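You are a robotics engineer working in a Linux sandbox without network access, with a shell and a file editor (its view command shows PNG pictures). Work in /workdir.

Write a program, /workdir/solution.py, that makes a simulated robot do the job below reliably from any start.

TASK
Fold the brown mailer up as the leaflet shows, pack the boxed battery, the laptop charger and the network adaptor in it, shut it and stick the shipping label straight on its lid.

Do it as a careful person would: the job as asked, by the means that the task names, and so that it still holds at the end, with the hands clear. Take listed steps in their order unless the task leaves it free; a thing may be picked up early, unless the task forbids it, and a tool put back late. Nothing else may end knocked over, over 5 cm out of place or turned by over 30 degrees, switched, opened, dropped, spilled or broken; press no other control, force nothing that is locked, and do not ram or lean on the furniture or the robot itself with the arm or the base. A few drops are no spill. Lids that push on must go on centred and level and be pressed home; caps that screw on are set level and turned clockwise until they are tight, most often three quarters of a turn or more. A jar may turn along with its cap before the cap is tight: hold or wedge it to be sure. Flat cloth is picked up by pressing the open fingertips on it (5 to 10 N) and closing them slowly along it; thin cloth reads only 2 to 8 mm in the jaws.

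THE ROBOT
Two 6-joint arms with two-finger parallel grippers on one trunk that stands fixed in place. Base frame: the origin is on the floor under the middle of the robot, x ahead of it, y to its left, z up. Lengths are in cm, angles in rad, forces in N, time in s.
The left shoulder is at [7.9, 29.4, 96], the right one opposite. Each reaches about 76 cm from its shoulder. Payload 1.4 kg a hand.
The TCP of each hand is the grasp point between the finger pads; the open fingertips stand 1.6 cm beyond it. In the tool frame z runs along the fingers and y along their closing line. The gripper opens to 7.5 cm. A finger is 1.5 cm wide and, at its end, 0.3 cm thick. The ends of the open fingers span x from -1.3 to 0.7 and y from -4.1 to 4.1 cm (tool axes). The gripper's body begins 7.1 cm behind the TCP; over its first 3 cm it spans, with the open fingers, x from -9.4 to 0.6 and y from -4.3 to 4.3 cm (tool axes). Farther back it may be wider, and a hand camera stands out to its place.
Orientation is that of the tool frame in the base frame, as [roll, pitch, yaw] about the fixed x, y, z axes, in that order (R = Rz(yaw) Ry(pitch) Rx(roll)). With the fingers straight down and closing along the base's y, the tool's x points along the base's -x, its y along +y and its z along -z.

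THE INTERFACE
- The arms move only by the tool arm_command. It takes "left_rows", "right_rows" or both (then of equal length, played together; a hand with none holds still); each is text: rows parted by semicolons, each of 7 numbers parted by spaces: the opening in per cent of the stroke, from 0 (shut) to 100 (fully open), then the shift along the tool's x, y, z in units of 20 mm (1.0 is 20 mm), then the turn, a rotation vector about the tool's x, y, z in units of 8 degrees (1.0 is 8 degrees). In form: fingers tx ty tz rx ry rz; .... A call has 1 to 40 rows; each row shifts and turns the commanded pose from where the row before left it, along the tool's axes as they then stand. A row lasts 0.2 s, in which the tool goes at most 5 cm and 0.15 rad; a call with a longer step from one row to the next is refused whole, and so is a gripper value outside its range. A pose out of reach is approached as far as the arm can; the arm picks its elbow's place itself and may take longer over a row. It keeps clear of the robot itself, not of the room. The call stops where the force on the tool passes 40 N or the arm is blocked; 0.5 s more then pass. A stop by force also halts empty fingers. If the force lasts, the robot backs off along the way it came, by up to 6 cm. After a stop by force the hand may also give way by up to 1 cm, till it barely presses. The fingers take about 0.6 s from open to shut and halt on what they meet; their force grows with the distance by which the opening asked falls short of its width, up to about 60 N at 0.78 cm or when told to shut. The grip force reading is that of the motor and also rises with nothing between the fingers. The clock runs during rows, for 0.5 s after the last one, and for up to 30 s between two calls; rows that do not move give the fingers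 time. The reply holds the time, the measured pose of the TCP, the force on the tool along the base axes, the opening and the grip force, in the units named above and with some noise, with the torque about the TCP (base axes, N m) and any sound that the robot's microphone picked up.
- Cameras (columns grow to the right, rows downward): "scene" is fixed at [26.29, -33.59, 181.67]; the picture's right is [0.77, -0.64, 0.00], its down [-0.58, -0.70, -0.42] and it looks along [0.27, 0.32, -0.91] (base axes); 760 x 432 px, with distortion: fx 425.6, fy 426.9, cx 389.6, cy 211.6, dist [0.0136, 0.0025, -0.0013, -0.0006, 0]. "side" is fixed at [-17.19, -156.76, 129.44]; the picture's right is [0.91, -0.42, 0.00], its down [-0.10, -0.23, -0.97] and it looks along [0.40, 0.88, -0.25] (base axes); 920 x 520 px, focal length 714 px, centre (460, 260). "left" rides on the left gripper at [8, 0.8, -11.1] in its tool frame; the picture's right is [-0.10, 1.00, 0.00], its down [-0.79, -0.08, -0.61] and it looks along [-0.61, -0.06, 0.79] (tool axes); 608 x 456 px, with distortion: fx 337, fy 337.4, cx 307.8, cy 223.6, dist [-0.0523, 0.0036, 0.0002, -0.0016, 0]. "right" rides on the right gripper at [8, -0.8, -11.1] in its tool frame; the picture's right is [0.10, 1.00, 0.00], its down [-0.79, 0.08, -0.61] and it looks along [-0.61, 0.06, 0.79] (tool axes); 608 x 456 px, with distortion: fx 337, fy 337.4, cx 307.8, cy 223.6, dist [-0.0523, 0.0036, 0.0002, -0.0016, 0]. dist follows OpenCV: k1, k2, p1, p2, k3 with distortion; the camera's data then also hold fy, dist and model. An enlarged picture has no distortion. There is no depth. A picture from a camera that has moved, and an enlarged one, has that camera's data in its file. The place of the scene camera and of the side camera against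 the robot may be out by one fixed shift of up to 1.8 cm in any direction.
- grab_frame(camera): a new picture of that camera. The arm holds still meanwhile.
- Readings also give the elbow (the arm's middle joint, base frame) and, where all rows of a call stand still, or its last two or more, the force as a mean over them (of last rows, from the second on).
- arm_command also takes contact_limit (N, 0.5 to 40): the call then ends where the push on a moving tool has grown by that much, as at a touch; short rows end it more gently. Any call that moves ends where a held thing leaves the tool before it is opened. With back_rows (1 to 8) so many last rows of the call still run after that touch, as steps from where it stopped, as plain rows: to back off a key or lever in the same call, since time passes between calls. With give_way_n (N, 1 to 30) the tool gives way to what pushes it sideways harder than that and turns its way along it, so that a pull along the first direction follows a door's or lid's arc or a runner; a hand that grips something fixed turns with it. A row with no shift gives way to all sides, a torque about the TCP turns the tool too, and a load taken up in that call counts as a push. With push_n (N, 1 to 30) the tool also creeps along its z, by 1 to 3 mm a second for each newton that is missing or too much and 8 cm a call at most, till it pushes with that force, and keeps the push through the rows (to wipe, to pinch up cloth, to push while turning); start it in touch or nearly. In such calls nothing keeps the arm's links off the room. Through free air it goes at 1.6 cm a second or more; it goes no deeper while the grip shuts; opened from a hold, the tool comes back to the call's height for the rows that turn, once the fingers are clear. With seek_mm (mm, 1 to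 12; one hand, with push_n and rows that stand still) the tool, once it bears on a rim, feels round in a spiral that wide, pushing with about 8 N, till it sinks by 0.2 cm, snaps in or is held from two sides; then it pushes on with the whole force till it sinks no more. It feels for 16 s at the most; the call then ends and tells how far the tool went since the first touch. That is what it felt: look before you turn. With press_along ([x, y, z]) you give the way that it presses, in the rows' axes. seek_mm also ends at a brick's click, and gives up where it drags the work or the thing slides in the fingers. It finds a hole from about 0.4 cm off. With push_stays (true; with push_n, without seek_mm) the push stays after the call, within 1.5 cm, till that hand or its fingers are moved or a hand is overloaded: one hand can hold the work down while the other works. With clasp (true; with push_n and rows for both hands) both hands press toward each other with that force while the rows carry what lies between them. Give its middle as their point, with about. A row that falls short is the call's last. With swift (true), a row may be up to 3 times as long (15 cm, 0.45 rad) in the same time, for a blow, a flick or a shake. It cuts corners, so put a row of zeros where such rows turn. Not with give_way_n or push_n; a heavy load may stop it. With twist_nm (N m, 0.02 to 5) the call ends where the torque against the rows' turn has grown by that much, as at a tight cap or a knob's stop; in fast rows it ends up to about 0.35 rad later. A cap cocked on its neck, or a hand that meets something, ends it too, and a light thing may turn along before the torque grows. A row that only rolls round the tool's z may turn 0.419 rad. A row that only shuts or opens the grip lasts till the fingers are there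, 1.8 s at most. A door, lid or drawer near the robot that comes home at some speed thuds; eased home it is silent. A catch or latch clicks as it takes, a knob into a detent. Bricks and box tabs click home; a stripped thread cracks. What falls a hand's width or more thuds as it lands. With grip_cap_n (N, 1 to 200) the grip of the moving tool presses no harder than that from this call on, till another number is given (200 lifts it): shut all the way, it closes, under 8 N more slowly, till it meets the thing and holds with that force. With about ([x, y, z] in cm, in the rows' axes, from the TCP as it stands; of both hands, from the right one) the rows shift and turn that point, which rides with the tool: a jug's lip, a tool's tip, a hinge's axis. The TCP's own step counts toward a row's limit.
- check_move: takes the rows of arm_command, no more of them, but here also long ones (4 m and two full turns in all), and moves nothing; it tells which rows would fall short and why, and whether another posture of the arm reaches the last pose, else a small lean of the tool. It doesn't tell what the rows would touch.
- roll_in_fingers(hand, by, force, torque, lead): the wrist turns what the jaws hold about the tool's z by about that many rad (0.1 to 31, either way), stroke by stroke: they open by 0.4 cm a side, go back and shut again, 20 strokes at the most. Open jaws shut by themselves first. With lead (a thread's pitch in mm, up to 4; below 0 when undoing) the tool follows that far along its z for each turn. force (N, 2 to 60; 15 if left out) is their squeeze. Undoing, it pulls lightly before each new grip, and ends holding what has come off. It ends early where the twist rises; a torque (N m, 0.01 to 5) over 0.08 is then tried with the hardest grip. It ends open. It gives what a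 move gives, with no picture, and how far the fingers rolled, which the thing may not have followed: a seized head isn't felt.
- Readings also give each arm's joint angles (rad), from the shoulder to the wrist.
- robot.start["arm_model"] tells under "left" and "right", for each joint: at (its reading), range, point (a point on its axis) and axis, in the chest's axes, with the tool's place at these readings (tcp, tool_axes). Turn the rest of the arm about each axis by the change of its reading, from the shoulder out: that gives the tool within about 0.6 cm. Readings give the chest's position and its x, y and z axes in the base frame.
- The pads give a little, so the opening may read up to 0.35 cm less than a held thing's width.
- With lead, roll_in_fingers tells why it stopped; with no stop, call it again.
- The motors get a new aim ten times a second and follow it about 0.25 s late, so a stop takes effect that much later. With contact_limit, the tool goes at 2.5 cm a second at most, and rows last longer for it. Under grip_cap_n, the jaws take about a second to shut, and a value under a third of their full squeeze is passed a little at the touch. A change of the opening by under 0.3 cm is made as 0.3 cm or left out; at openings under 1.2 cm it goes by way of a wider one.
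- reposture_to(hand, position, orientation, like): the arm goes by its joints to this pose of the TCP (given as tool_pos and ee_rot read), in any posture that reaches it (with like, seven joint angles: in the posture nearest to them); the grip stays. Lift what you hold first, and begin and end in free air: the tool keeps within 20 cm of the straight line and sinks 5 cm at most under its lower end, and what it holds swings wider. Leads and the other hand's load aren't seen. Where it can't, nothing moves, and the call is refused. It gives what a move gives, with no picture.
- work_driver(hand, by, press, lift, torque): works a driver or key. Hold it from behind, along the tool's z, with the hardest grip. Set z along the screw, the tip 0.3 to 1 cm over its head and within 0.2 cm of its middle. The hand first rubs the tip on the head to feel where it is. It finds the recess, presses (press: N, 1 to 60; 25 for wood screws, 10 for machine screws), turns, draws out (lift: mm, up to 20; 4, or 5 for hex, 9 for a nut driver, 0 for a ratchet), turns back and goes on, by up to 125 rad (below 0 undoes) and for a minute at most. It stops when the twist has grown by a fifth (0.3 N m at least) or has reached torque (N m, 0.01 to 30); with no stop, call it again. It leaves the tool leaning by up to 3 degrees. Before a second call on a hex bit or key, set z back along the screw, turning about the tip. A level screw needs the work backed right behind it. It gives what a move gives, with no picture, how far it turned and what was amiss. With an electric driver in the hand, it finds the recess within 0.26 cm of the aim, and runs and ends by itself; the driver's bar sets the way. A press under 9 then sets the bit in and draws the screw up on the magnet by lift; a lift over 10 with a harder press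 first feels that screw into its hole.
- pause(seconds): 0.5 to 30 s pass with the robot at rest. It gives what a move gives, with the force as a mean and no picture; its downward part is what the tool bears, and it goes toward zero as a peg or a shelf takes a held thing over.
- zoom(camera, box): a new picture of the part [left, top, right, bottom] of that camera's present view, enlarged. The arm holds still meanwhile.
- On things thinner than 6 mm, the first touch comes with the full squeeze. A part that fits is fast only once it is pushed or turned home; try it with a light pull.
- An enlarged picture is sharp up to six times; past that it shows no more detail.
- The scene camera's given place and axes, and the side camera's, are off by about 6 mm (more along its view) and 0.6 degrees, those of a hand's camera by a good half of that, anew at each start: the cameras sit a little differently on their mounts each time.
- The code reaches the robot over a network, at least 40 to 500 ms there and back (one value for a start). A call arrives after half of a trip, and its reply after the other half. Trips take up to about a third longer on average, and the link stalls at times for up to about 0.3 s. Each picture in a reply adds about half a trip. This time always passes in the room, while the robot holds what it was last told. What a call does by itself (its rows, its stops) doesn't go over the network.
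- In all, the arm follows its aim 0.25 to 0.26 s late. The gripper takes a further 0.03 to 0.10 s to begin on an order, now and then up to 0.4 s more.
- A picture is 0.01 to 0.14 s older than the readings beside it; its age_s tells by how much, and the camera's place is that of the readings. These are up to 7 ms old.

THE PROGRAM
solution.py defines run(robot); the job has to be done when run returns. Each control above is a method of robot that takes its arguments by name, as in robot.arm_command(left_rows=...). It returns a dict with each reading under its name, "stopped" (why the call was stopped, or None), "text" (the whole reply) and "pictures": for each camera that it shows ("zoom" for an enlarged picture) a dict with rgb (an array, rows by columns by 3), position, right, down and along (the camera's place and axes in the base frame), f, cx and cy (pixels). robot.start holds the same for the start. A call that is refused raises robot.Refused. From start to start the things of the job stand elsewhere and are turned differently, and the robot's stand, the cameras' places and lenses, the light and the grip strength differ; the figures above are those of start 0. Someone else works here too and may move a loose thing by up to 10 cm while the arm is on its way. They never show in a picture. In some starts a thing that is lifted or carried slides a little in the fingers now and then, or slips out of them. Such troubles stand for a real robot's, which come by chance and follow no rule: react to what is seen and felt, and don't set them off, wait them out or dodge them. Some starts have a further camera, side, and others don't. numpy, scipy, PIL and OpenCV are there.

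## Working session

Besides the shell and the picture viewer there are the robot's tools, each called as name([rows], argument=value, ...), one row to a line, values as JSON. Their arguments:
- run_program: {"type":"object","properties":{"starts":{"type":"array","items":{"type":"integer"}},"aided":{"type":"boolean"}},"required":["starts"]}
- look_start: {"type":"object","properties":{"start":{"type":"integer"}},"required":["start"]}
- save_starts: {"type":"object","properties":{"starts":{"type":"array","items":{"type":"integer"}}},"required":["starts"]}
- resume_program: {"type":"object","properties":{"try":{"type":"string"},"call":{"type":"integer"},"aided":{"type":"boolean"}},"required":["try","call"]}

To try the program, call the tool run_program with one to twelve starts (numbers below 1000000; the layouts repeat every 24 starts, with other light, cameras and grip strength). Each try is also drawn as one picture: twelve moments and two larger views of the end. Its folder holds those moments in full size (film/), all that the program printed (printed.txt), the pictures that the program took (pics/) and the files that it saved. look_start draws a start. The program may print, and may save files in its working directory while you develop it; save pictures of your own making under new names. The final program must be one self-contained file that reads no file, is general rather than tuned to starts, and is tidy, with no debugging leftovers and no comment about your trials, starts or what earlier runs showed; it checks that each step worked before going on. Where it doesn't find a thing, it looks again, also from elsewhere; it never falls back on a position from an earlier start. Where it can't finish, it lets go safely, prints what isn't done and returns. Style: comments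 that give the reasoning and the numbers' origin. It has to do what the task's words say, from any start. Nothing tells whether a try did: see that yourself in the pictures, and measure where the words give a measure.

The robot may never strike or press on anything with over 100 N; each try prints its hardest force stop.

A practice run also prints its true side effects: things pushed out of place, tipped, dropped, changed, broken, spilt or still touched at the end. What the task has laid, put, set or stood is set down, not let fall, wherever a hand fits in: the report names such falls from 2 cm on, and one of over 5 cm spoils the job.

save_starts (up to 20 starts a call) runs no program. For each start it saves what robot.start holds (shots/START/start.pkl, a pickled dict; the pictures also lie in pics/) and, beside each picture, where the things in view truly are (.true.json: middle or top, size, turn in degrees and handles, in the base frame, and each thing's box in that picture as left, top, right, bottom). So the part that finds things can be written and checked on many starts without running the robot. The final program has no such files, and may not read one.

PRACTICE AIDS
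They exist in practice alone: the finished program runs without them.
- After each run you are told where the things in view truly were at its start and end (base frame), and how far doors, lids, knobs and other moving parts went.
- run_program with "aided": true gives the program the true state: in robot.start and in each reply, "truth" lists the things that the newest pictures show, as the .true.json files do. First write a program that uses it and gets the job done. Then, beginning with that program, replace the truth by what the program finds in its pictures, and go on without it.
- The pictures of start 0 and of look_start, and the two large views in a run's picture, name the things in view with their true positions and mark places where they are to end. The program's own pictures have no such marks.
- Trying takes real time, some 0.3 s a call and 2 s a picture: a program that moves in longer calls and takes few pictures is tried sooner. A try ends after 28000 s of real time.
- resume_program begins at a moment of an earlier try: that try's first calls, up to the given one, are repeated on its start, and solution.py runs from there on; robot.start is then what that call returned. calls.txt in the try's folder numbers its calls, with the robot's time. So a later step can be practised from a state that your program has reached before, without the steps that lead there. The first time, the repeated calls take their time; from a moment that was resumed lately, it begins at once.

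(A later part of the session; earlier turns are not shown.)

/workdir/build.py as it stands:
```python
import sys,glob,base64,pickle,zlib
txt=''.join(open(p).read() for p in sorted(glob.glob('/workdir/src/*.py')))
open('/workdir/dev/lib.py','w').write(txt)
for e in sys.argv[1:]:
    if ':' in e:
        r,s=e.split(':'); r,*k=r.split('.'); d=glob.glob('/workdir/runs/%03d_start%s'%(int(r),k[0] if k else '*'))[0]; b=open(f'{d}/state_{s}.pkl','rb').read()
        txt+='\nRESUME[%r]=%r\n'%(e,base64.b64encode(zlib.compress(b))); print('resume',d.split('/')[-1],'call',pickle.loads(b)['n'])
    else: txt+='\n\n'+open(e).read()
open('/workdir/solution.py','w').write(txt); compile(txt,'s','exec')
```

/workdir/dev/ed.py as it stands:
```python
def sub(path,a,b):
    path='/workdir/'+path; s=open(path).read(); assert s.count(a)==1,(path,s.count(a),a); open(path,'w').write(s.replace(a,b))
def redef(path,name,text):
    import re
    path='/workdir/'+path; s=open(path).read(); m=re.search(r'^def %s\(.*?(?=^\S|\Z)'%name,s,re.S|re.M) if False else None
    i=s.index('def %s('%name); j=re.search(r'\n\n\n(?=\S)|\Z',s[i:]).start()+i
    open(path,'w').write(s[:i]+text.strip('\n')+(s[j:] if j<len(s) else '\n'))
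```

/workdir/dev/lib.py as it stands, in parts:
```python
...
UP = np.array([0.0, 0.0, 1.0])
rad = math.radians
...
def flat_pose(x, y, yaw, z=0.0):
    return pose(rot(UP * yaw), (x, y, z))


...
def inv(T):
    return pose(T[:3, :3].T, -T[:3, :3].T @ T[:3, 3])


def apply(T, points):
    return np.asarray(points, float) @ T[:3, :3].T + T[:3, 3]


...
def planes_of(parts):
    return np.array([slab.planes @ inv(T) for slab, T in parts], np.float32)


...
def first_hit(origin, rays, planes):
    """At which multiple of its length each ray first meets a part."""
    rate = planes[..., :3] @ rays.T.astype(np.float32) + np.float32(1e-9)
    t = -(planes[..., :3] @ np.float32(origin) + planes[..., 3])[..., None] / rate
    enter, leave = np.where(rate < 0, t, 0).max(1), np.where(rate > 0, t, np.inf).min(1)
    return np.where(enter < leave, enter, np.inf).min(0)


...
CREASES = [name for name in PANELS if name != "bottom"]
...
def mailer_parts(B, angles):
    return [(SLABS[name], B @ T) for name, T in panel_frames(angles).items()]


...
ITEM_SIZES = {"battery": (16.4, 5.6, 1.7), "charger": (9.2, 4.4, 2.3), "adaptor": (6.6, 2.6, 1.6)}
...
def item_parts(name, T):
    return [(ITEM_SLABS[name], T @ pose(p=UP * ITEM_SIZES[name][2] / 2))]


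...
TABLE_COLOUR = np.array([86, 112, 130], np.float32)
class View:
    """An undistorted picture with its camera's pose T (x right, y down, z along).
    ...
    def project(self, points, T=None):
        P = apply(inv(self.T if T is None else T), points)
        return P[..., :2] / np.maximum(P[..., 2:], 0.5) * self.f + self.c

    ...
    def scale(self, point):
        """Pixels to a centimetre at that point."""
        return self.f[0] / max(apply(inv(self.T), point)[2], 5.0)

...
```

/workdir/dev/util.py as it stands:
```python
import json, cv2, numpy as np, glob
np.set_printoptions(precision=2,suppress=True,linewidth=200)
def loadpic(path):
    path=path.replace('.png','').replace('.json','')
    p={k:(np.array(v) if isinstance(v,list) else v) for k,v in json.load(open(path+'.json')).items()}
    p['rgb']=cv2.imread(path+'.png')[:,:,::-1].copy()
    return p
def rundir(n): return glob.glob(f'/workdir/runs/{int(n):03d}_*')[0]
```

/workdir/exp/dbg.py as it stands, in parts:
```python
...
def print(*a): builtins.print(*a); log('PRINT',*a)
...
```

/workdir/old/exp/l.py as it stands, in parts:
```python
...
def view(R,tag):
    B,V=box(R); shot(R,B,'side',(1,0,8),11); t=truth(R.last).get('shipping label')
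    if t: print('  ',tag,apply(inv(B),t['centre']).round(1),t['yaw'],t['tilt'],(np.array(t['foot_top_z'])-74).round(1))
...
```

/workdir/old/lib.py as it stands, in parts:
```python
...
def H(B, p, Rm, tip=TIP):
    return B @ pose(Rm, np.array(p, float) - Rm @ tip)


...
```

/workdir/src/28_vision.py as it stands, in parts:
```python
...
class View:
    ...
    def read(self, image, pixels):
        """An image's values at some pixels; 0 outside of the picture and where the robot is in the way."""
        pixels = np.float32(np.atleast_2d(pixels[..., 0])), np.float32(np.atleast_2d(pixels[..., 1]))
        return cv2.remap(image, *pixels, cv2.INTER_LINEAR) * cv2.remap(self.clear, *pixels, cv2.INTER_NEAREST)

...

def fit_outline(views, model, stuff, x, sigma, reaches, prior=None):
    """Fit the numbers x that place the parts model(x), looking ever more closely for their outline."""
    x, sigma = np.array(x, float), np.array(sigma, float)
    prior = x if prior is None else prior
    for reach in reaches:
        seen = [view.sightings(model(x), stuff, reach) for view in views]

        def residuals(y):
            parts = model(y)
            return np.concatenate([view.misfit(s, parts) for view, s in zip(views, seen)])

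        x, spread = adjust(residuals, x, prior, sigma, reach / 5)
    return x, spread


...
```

View /workdir/pics/sheet.png

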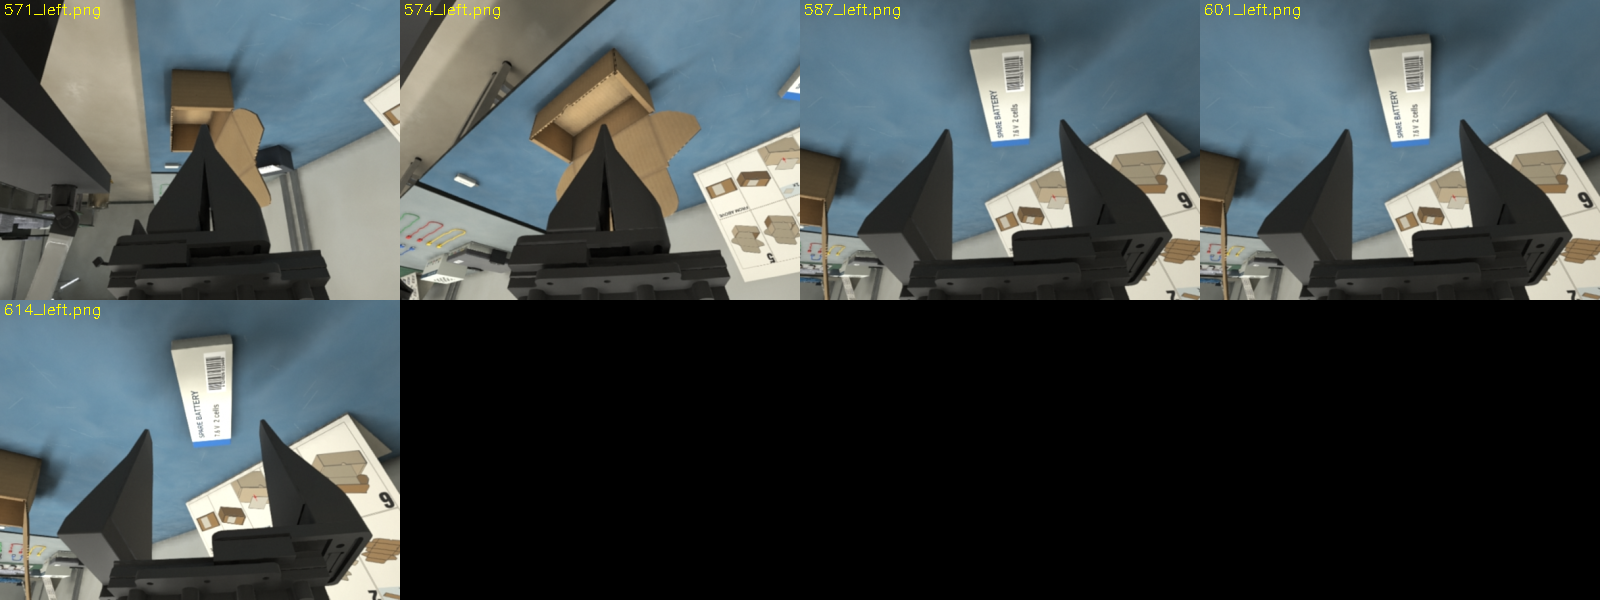

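```bash
cd /workdir; python3 build.py >/dev/null; cat > dev/insdata.py <<'E'
from util import *; from lib import *; import pickle,glob
def view_of(v):
    p=dict(v['pic']); p['rgb']=cv2.imdecode(p['rgb'],1); w=View(p); w.rgb=p['rgb']; w.T=v['T']; w.cam=v['cam']
    w.clear=np.unpackbits(v['clear'])[:w.bright.size].reshape(w.bright.shape).astype(np.float32); return w
def files(*pats): return [f for a in pats for f in sorted(glob.glob('/workdir/runs/%s.pkl'%a))]
def load(f):
    d=pickle.load(open(f,'rb')); d['V']=[view_of(v) for v in d.get('views',[d.get('view')])]; return d
def draw(view,parts,col=(0,255,0),im=None):
    im=view.rgb.copy() if im is None else im
    for slab,T in parts: cv2.polylines(im,[np.int32(view.project(apply(T,np.column_stack([slab.outline,np.zeros(len(slab.outline))])))*16)],True,col,1,cv2.LINE_AA,4)
    return im
def sheet(ims,W=520,n=3):
    ims=[cv2.resize(i,(W,W*3//4),interpolation=cv2.INTER_AREA) for i in ims]; ims+=[ims[0]*0]*(-len(ims)%n)
    cv2.imwrite('/workdir/pics/sheet.png',np.vstack([np.hstack(ims[i:i+n]) for i in range(0,len(ims),n)])[...,::-1])
E
cat > /tmp/t1.py <<'E'
from insdata import *
import collections
print(collections.Counter(f.split('/')[-2] for f in files('*/ins_*')))
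for run in sorted({f.split('/')[-2] for f in files('*/ins_*')}):
    fs=files(run+'/ins_*')[::4]; H={}
    for f in fs[:8]:
        d=load(f); parts=mailer_parts(d['B'],d['A'])
        for v in d['V']:
            m=np.zeros(v.bright.shape,np.uint8)
            for s,T in parts: cv2.fillConvexPoly(m,cv2.convexHull(np.int32(v.project(apply(T,s.corners)))),1)
            rgb=cv2.GaussianBlur(v.rgb.astype(np.float32),(0,0),.7); blue=rgb[...,2]>1.25*rgb[...,0]+5; rgb*=TABLE_COLOUR/np.median(rgb[blue],0)
            warm=(rgb[...,0]-rgb[...,2])/(rgb[...,0]+rgb[...,2]+20); k=np.ones((13,13),np.uint8)
            i=(cv2.erode(m,k)>0)&(v.clear>0); o=(cv2.dilate(m,k)==0)&(cv2.dilate(m,np.ones((91,91),np.uint8))>0)&(v.clear>0)&(warm>0)
            c='s' if v.cam=='scene' else 'h'; H.setdefault(c+'i',[]).append(warm[i]); H.setdefault(c+'o',[]).append(warm[o])
    print(run,*['%s %s'%(k,np.percentile(np.concatenate(a),(2,10,50) if k[1]=='i' else (50,90,97))) for k,a in H.items()],d['V'][0].size)
E
cp /tmp/t1.py dev/t1.py; dev/py dev/t1.py
```

```text
Counter({'114_start2': 47, '114_start0': 46, '112_start3': 32, '094_start0': 21, '094_start3': 17, '094_start18': 15, '094_start5': 10, '110_start3': 10, '094_start21': 7, '113_start3': 7, '094_start12': 6, '111_start3': 6, '105_start21': 2})
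094_start0 si [0.2  0.21 0.22] so [0.09 0.1  0.1 ] hi [0.2  0.22 0.24] ho [0.05 0.09 0.12] [760 434]
094_start12 si [0.21 0.21 0.22] so [0.07 0.11 0.12] hi [0.21 0.22 0.23] ho [0.08 0.11 0.11] [760 434]
094_start18 si [0.21 0.21 0.22] so [0.05 0.1  0.21] hi [0.21 0.23 0.24] ho [0.06 0.08 0.15] [760 434]
094_start21 si [0.21 0.22 0.23] so [0.1  0.11 0.12] hi [0.21 0.22 0.23] ho [0.09 0.11 0.11] [760 434]
094_start3 si [0.19 0.2  0.21] so [0.06 0.08 0.09] hi [0.2  0.21 0.23] ho [0.05 0.12 0.18] [760 434]
094_start5 si [0.22 0.23 0.23] so [0.1  0.12 0.12] hi [0.21 0.22 0.24] ho [0.08 0.12 0.13] [760 434]
105_start21 si [0.21 0.22 0.23] so [0.1  0.11 0.12] [760 434]
110_start3 si [0.2  0.2  0.21] so [0.06 0.08 0.09] hi [0.2  0.22 0.24] ho [0.04 0.12 0.2 ] [760 434]
111_start3 si [0.19 0.2  0.21] so [0.07 0.08 0.08] [760 434]
112_start3 si [0.   0.19 0.21] so [0.06 0.08 0.09] hi [0.05 0.21 0.23] ho [0.05 0.1  0.13] [760 434]
113_start3 si [-0.02  0.01  0.22] so [0.07 0.17 0.24] hi [0.02 0.08 0.24] ho [0.04 0.09 0.11] [760 434]
114_start0 si [0.04 0.21 0.22] so [0.09 0.1  0.1 ] hi [0.09 0.22 0.24] ho [0.06 0.1  0.11] [760 434]
114_start2 si [0.01 0.19 0.2 ] so [0.08 0.11 0.11] hi [0.11 0.2  0.22] ho [0.06 0.1  0.12] [760 434]
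```

```bash
cd /workdir; sed -i "s#'/workdir/src#'src#g" /tmp/e.py; cd dev; PYTHONPATH=. python3 /tmp/e.py; cd ..; python3 build.py; cat dev/py; time dev/py dev/trk_eval.py '114_*/ins_0[0-7]*'
```

```text
#!/bin/bash
OMP_NUM_THREADS=1 OPENBLAS_NUM_THREADS=1 PYTHONPATH=/workdir/dev:$PYTHONPATH exec python3 "$@"
114.0_0165 3 [ 0.1 -0.2 -0.3] lbe -1/-11(0) rbe 0/-11(0) | ag 183 0.80 | 1.3s
114.0_0689 3 [-0.3  0.1 -1.3] *fl 94/79(77) *rw 85/70(70) | ag 132 0.89 | 0.8s
114.0_0746 5 [-0.2  0.1 -0. ] fl 79/69(79) | ag 139 0.85 | 0.5s
114.0_0776 5 [-0.2 -0.   0.3] *fl 110/100(90) *lw 100/89(90) | ag 125 0.93 | 2.2s
114.0_0798 5 [-0.2  0.   0.3] *fl 120/99(99) *lw 105/89(89) | ag 129 0.95 | 2.4s
114.2_0180 3 [-0.   0.3  0.4] lbe -0/-12(0) rbe -1/-12(0) | ag 208 0.89 | 1.3s
114.2_0240 3 [ 0.1 -0.2  0.3] *lfe 85/94(85) | ag 169 0.90 | 0.4s
114.2_0344 3 [-0.1  0.2 -0.5] *rbe 95/86(85) | ag 220 0.98 | 0.4s
114.2_0762 3 [-0.2  0.3  0.5] *fl 90/80(77) *rw 100/74(70) | ag 121 0.95 | 0.8s
63 rms [0.21 0.2  0.56] mean [-0.05  0.09  0.05]
front -0.4±1.5 back 1.0±2.2 lid 0.7±2.7 flap 9.9±14.6 ear -1.7±6.4 outer 0.1±0.5 top 0.5±2.5 inner 2.5±6.5 wing 11.0±15.8
real	0m23.564s
user	0m45.668s
sys	0m0.411s
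```

```bash
cd /workdir; cat > dev/t2.py <<'E'
import sys
from insdata import *
ims=[]
for f in files(*sys.argv[1:]):
    d=load(f); B,A=track(d['V'],d['B0'],d['A0'],d['creases']); print(f,{n:(round(A[n]),round(d['A'].get(n,-99))) for n in CREASES})
    for v in d['V']:
        im=draw(v,mailer_parts(B,A),(255,0,0),draw(v,mailer_parts(d['B'],{**d['A0'],**d['A']}))); im[v.clear==0]//=2
        c=v.project(apply(B,(0,4,8))); r=v.scale(B[:3,3])*20; M=np.array([[800/(2*r*4/3),0,0],[0,800/(2*r*4/3),0]]); M[:,2]=(400,300)-c*M[0,0]
        ims.append(cv2.warpAffine(im,M,(800,600),flags=cv2.INTER_LINEAR))
sheet(ims,520,3)
E
dev/py dev/t2.py '114_start0/ins_0689' '114_start2/ins_0762'
```

```text
/workdir/runs/114_start0/ins_0689.pkl {'front': (89, 90), 'back': (91, 90), 'lid': (0, -1), 'flap': (94, 79), 'left front ear': (89, 89), 'right front ear': (89, 89), 'left back ear': (89, 89), 'right back ear': (89, 89), 'left outer': (92, 90), 'right outer': (90, 90), 'left top': (86, 86), 'right top': (91, 91), 'left inner': (93, 93), 'right inner': (88, 88), 'left wing': (0, 1), 'right wing': (85, 70)}
/workdir/runs/114_start2/ins_0762.pkl {'front': (90, 90), 'back': (91, 90), 'lid': (1, -2), 'flap': (90, 80), 'left front ear': (89, 89), 'right front ear': (89, 89), 'left back ear': (89, 89), 'right back ear': (89, 89), 'left outer': (93, 90), 'right outer': (90, 90), 'left top': (88, 88), 'right top': (90, 90), 'left inner': (92, 92), 'right inner': (89, 89), 'left wing': (-1, 1), 'right wing': (100, 74)}
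```

View /workdir/pics/sheet.png

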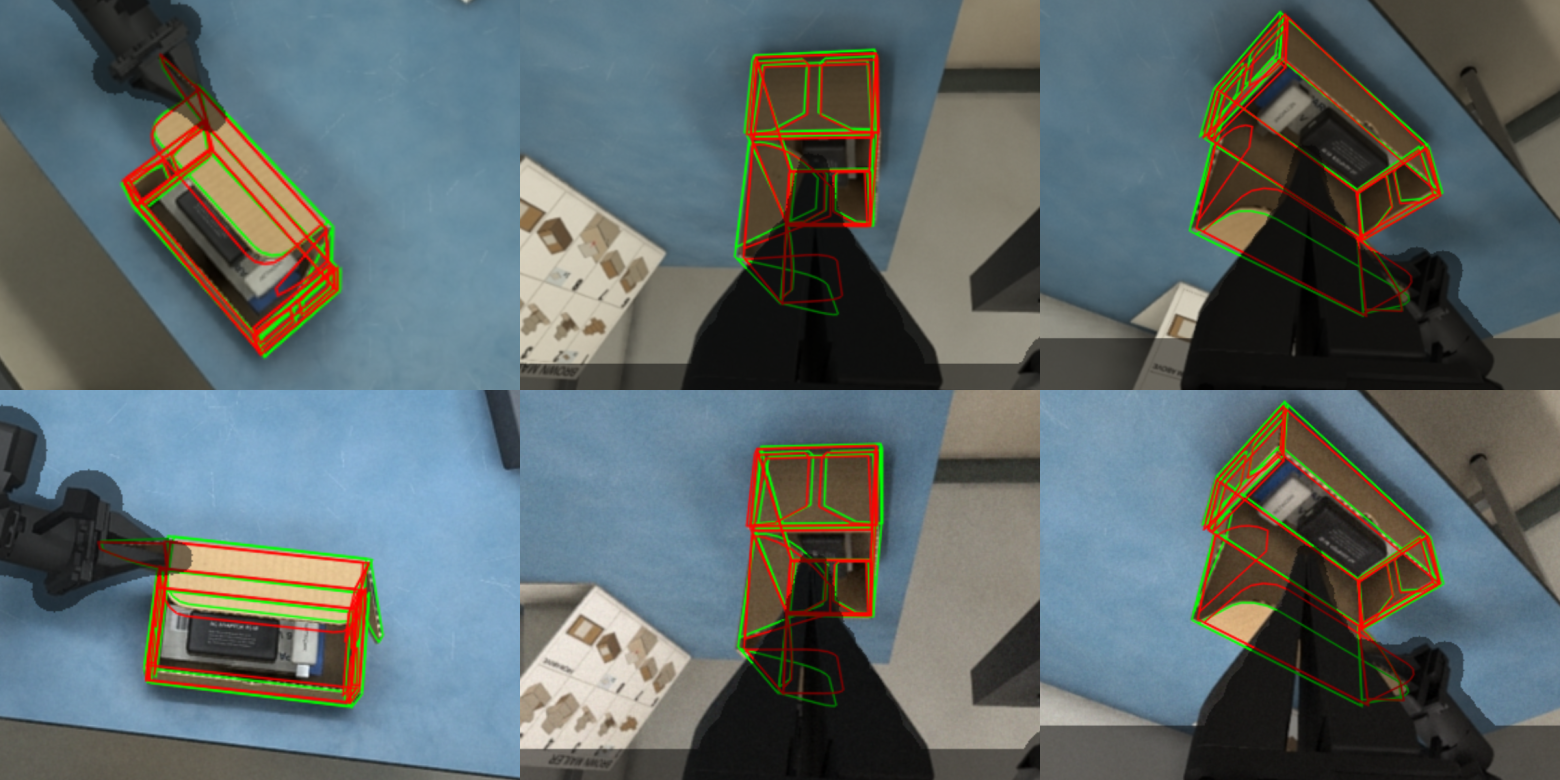

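```bash
cd /workdir; cat > /tmp/e.py <<'E'
from ed import *
s=open('/workdir/src/28_vision.py').read()
a=s.index('    def edge_support'); b=s.index('def fit_outline(')
s=s[:a]+'''    def edge_support(self, parts):
        """How many centimetres of the panels' visible edges show as a step in brightness, less those that don't."""
        points = np.vstack([apply(T, slab.rim) for slab, T in parts])
        along = np.vstack([slab.along @ T[:3, :3].T for slab, T in parts])
        inward = np.vstack([np.cross(UP, slab.along) @ T[:3, :3].T for slab, T in parts])
        rays = points - self.T[:3, 3]
        seen = (1 - first_hit(self.T[:3, 3], rays, planes_of(parts))) * np.linalg.norm(rays, axis=1) < 0.7
        pixels = self.project(points[seen])
        across = (self.project(points[seen] + 0.7 * along[seen]) - pixels)[:, ::-1] * (1, -1)
        length = np.linalg.norm(across, axis=1) + 1e-6
        across, scale = across / length[:, None], self.scale(points[0])
        steps = np.linspace(-0.45, 0.45, 9)
        lines = pixels[:, None] + across[:, None] * steps[:, None] * scale
        slope = abs(sum(self.read(image, lines) * way[:, None] for image, way in zip(self.slopes, across.T)))
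        # A change of 6 % from one pixel to the next is well above the grain.
        shows = (np.minimum(slope / 0.06, 1) * (1 - 3 * steps ** 2)).max(1)
        not_card = np.minimum(self.read(self.maps["brown"], self.project((points + 0.6 * inward)[seen]))[0], 0)
        return ((shows - 0.5 + not_card) * self.read(self.clear, pixels)[0] * length).sum() / scale


'''+s[b:]
open('/workdir/src/28_vision.py','w').write(s)
redef('src/48_track.py','scan_creases','''def scan_creases(views, B, angles, creases):
    """Try each crease over its whole travel, twice round. One that doesn't show stays as it was expected."""
    expected = angles
    for name in creases * min(len(creases), 2):
        low, high = TRAVEL[name.split()[-1]]
        options = [{**angles, name: angle} for angle in (angles[name], *np.arange(low, high + 1, 5.0))]
        angles = max(options, key=lambda option: likeness(views, B, option) - 0.1 * min(abs(option[name] - expected[name]), 30))
    return angles
''')
E
cd dev; PYTHONPATH=. python3 /tmp/e.py; cd ..; python3 build.py; time dev/py dev/trk_eval.py '114_*/ins_0[0-7]*' '094*/ins*' '11[012]*/ins*'; WRONG=1 dev/py dev/trk_eval.py '114_*/ins_0[0-7]*' '112*/ins*'
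```

```text
114.0_0165 3 [ 0.1 -0.2 -0.3] lbe -1/-11(0) rbe 0/-11(0) | ag 183 0.80 | 1.6s
114.0_0689 3 [-0.3  0.1 -1.3] *fl 94/79(77) *rw 85/70(70) | ag 132 0.89 | 0.9s
114.0_0746 5 [-0.2  0.1 -0. ] fl 79/69(79) | ag 139 0.85 | 0.6s
114.0_0776 5 [-0.2 -0.   0.3] *fl 110/100(90) | ag 127 0.93 | 2.6s
114.2_0180 3 [-0.   0.3  0.4] lbe -0/-12(0) rbe -1/-12(0) | ag 208 0.89 | 1.5s
114.2_0344 3 [-0.1  0.2 -0.5] *rbe 95/86(85) | ag 220 0.98 | 0.4s
114.2_0762 3 [-0.2  0.3  0.5] *fl 110/80(77) *rw 100/74(70) | ag 120 0.94 | 0.9s
094.0_0313 3 [0.2 0.2 0.2] lbe -1/-11(0) rbe 0/-11(0) | ag 197 0.88 | 1.4s
094.0_0374 3 [-0.1 -0.1 -0.2] *lbe 81/72(78) | ag 260 0.90 | 1.4s
094.0_0461 3 [-0.2  0.3 -0.3] rbe 74/88(75) | ag 164 0.78 | 0.8s
094.0_0481 5 [ 0.1 -0.   0.7] rbe 88/75(88) | ag 287 0.95 | 0.5s
094.0_0503 3 [ 0.3 -0.3  0.6] lbe 71/87(72) | ag 182 0.73 | 0.8s
094.0_0545 3 [ 0.2 -0.  -0.3] lbe 90/74(90) *lt 11/63(90) *li 90/40(90) | ag 205 0.93 | 1.4s
094.0_0580 5 [-0.2  0.   0.2] lbe 74/62(74) *lt 36/43(63) | ag 244 0.84 | 2.2s
094.12_0148 1 [ 0.2 -0.3  7.1]  | ag 94 0.22 | 0.1s
094.12_0157 1 [ 7.4 -4.3 29.1]  | ag 23 0.06 | 0.1s
094.12_0254 5 [ 0.1 -0.3  0. ] *f 15/6(1) | ag 301 0.88 | 1.3s
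094.18_0144 1 [ -9.5   0.9 -23. ]  | ag 51 0.15 | 0.1s
094.18_0153 1 [ -9.5   1.  -22.5]  | ag 52 0.16 | 0.1s
094.18_0162 1 [ -8.2   1.7 -25.7]  | ag 27 0.08 | 0.1s
094.18_0254 3 [-0.   0.2 -0.4] lbe -1/-10(-0) rbe -1/-10(0) | ag 250 0.98 | 1.4s
094.3_0169 3 [-0.1  0.  -0.6] lbe -0/-10(0) rbe -0/-11(0) | ag 199 0.87 | 1.4s
094.3_0280 3 [-0.2 -0.1 -0.2] rbe 71/87(72) | ag 219 0.77 | 0.8s
094.3_0300 5 [-0.1 -0.2  0. ] rbe 87/72(87) | ag 248 0.69 | 0.6s
094.3_0336 3 [ 0.1 -0.1 -1.1] lbe 72/88(71) | ag 249 0.91 | 0.9s
094.3_0356 5 [-0.2 -0.1 -1. ] lbe 88/71(88) | ag 263 0.75 | 1.5s
110.3_0354 3 [ 0.3 -0.  -0.8] ro 41/32(42) | ag 152 0.76 | 0.9s
110.3_0382 5 [ 0.1  0.1 -0.1] *lt 85/73(1) *li 95/106(1) | ag 193 0.75 | 2.4s
110.3_0404 3 [-0.3  0.1 -1.3]  | ag 141 0.60 | 0.9s
110.3_0447 3 [-0.4  0.2 -1.5]  | ag 94 0.53 | 1.0s
110.3_0462 3 [-0.4  0.2 -0.9] *b 67/57(63) *l -13/3(-20) | ag 85 0.47 | 0.9s
110.3_0477 3 [-0.3  0.1 -0.9] *b 63/53(57) *l -13/3(-20) | ag 96 0.52 | 0.9s
111.3_0348 1 [ 0.7  0.  -2. ] ro 41/32(42) | ag 134 0.67 | 0.4s
111.3_0373 1 [-0.4 -0.  -1.8] lbe 90/75(90) *lt 70/49(90) *li 35/60(90) | ag 205 0.83 | 0.5s
111.3_0391 1 [-0.3 -0.3 -0.7] lbe 75/96(75) | ag 213 0.70 | 0.6s
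111.3_0413 1 [-0.3 -0.3 -0.6] *lo 60/52(52) *lt 30/43(43) | ag 190 0.62 | 0.6s
112.3_0369 1 [ 0.2 -0.   0.4]  | ag 134 0.48 | 0.1s
112.3_0440 3 [ 0.5 -0.1 -0.9] *li 80/94(90) | ag 93 0.67 | 1.5s
112.3_0491 3 [-0.4  0.1 -0.8] *rt 90/70(90) *ri 90/107(90) | ag 135 0.67 | 1.4s
112.3_0513 3 [-0.4  0.1 -0.1]  | ag 71 0.54 | 1.5s
112.3_0517 1 [-0.3  0.1 -1. ]  | ag 145 0.54 | 0.1s
187 rms [1.29 0.4  3.78] mean [-0.17  0.02 -0.45]
front 0.3±2.2 back 0.3±1.9 lid -0.0±3.8 flap -2.1±9.2 ear -0.8±4.8 outer 0.9±4.2 top 1.1±12.9 inner -0.7±14.1 wing 1.0±3.9
114.0_0149 3 [ 0.1 -0.3 -0.6] *b 11/22(0) *l 16/-0(60) | ag 293 0.87 | 1.0s
114.0_0165 3 [ 0.1 -0.2 -0.3] *b 51/85(0) *l 59/1(60) *fl -13/0(60) lbe 0/-11(0) rbe 0/-11(0) | ag 110 0.50 | 1.4s
114.0_0277 5 [-0.1 -0.1  0.1] *b 53/85(0) *l 54/1(60) | ag 248 0.67 | 1.4s
114.0_0337 5 [-0.1 -0.1  0.5] *b 51/85(0) *l 58/2(60) | ag 192 0.62 | 1.4s
114.0_0446 3 [ 0.5 -0.1 -0.5] *li 104/93(0) | ag 145 0.80 | 1.7s
114.0_0493 3 [-0.2  0.   0.3] *rt 0/91(0) *ri 0/88(0) | ag 100 0.78 | 1.4s
114.0_0509 3 [-0.4 -0.1  0.5] *b 55/89(0) *l 41/-18(60) | ag 48 0.33 | 0.9s
114.0_0689 3 [-0.3  0.1 -1.2] *fl 94/79(0) *rw 85/70(0) | ag 132 0.89 | 1.0s
114.0_0708 5 [-0.3  0.1 -0.7] *b 57/90(0) *l 57/-0(60) | ag 79 0.41 | 1.4s
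114.0_0746 5 [-0.2 -0.   0.2] fl 79/69(79) | ag 127 0.78 | 0.6s
114.0_0776 5 [-0.2 -0.   0.3] *fl 110/100(0) *lw 100/89(0) | ag 122 0.92 | 2.8s
114.0_0798 5 [-0.2  0.   0.3] *fl 110/99(0) *lw 100/89(0) | ag 121 0.94 | 3.0s
114.2_0164 3 [-0.1  0.2  0.6] *b 3/21(0) *l 28/-0(60) | ag 332 0.96 | 1.0s
114.2_0180 3 [-0.1  0.3  0.4] *b 55/85(0) *l 55/1(60) *fl -15/0(60) lbe 0/-12(0) rbe -0/-12(0) | ag 155 0.62 | 1.3s
114.2_0277 3 [0.2 0.1 0.5] *lbe 90/75(0) | ag 153 0.71 | 0.4s
114.2_0297 5 [-0.   0.1  0.5] *b 54/85(0) *l 54/1(60) | ag 154 0.56 | 1.5s
114.2_0344 3 [-0.1  0.2 -0.5] *rbe 96/86(0) | ag 220 0.98 | 0.4s
114.2_0363 5 [0.1 0.1 0.8] *b 52/84(0) *l 55/1(60) | ag 151 0.56 | 1.6s
114.2_0511 3 [ 0.2 -0.1  0.1] *lt 80/88(0) *li 105/91(0) | ag 130 0.82 | 1.5s
114.2_0558 3 [-0.4  0.2  0.3] *rt 2/91(0) *ri 2/89(0) | ag 187 0.91 | 1.4s
114.2_0574 3 [-0.4  0.2  0.6] *b 52/89(0) *l 48/-20(60) | ag 53 0.35 | 1.0s
114.2_0762 3 [-0.2  0.3  0.5] *fl 110/80(0) *rw 100/74(0) | ag 120 0.94 | 1.0s
114.2_0781 5 [ 0.2  0.3 -0.2] *b 68/90(0) *l 41/-1(60) | ag 157 0.75 | 1.4s
112.3_0265 5 [ 0.   0.  -0.5] *b 51/84(0) *l 57/1(60) | ag 217 0.62 | 1.6s
112.3_0309 3 [-0.2  0.4 -0.7] *rbe 95/87(0) | ag 183 0.75 | 0.4s
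112.3_0328 5 [-0.1  0.   0.6] *b 46/85(0) *l 59/1(60) | ag 185 0.50 | 1.7s
112.3_0440 3 [ 0.5 -0.1 -0.9] *lt 10/85(0) *li 1/94(0) | ag 140 0.75 | 1.5s
112.3_0491 3 [-0.4  0.1 -0.7] *rt 16/70(0) *ri 1/107(0) | ag 138 0.67 | 1.4s
112.3_0513 3 [-0.4  0.1 -0. ] *ri 70/88(0) | ag 71 0.54 | 1.5s
112.3_0532 3 [-0.5  0.1 -0.9] *b 31/89(0) *l 67/-20(60) | ag 65 0.38 | 0.9s
70 rms [0.23 0.16 0.54] mean [ 0.    0.05 -0.02]
front 0.2±1.8 back -6.0±33.4 lid 53.8±57.8 flap -2.2±14.9 ear -1.7±7.0 outer 0.0±1.0 top -53.9±86.2 inner -86.6±91.8 wing 2.1±11.8
real	1m19.065s
user	2m35.454s
sys	0m0.923s
```

```bash
cd /workdir; cat > dev/t3.py <<'E'
import sys
from insdata import *
ims=[]
for f in files(*sys.argv[1:]):
    d=load(f); v=d['V'][0]; t=d['t']; n=d['name']
    T=d['gauge']@flat_pose(*t['centre'][:2],rad(t['yaw']),t['centre'][2]-ITEM_SIZES[n][2]/2)
    im=draw(v,mailer_parts(d['B'],d['A']),(0,255,0)) if 0 else v.rgb.copy()
    s,F=item_parts(n,T)[0]; c=v.project(apply(F,s.corners)); cv2.polylines(im,[np.int32(c[4:])],True,(0,255,0))
    if 'G' in d: s,F=item_parts(n,d['at']@inv(d['G']))[0]; c=v.project(apply(F,s.corners)); cv2.polylines(im,[np.int32(c[4:])],True,(255,0,0))
    cv2.putText(im,f[14:-4],(3,14),0,.5,(255,255,0),1); ims.append(im)
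sheet(ims,400,4)
E
dev/py dev/t3.py '11[24]*/load_*' '114*/packed_*'
```

```text
(no output)
```

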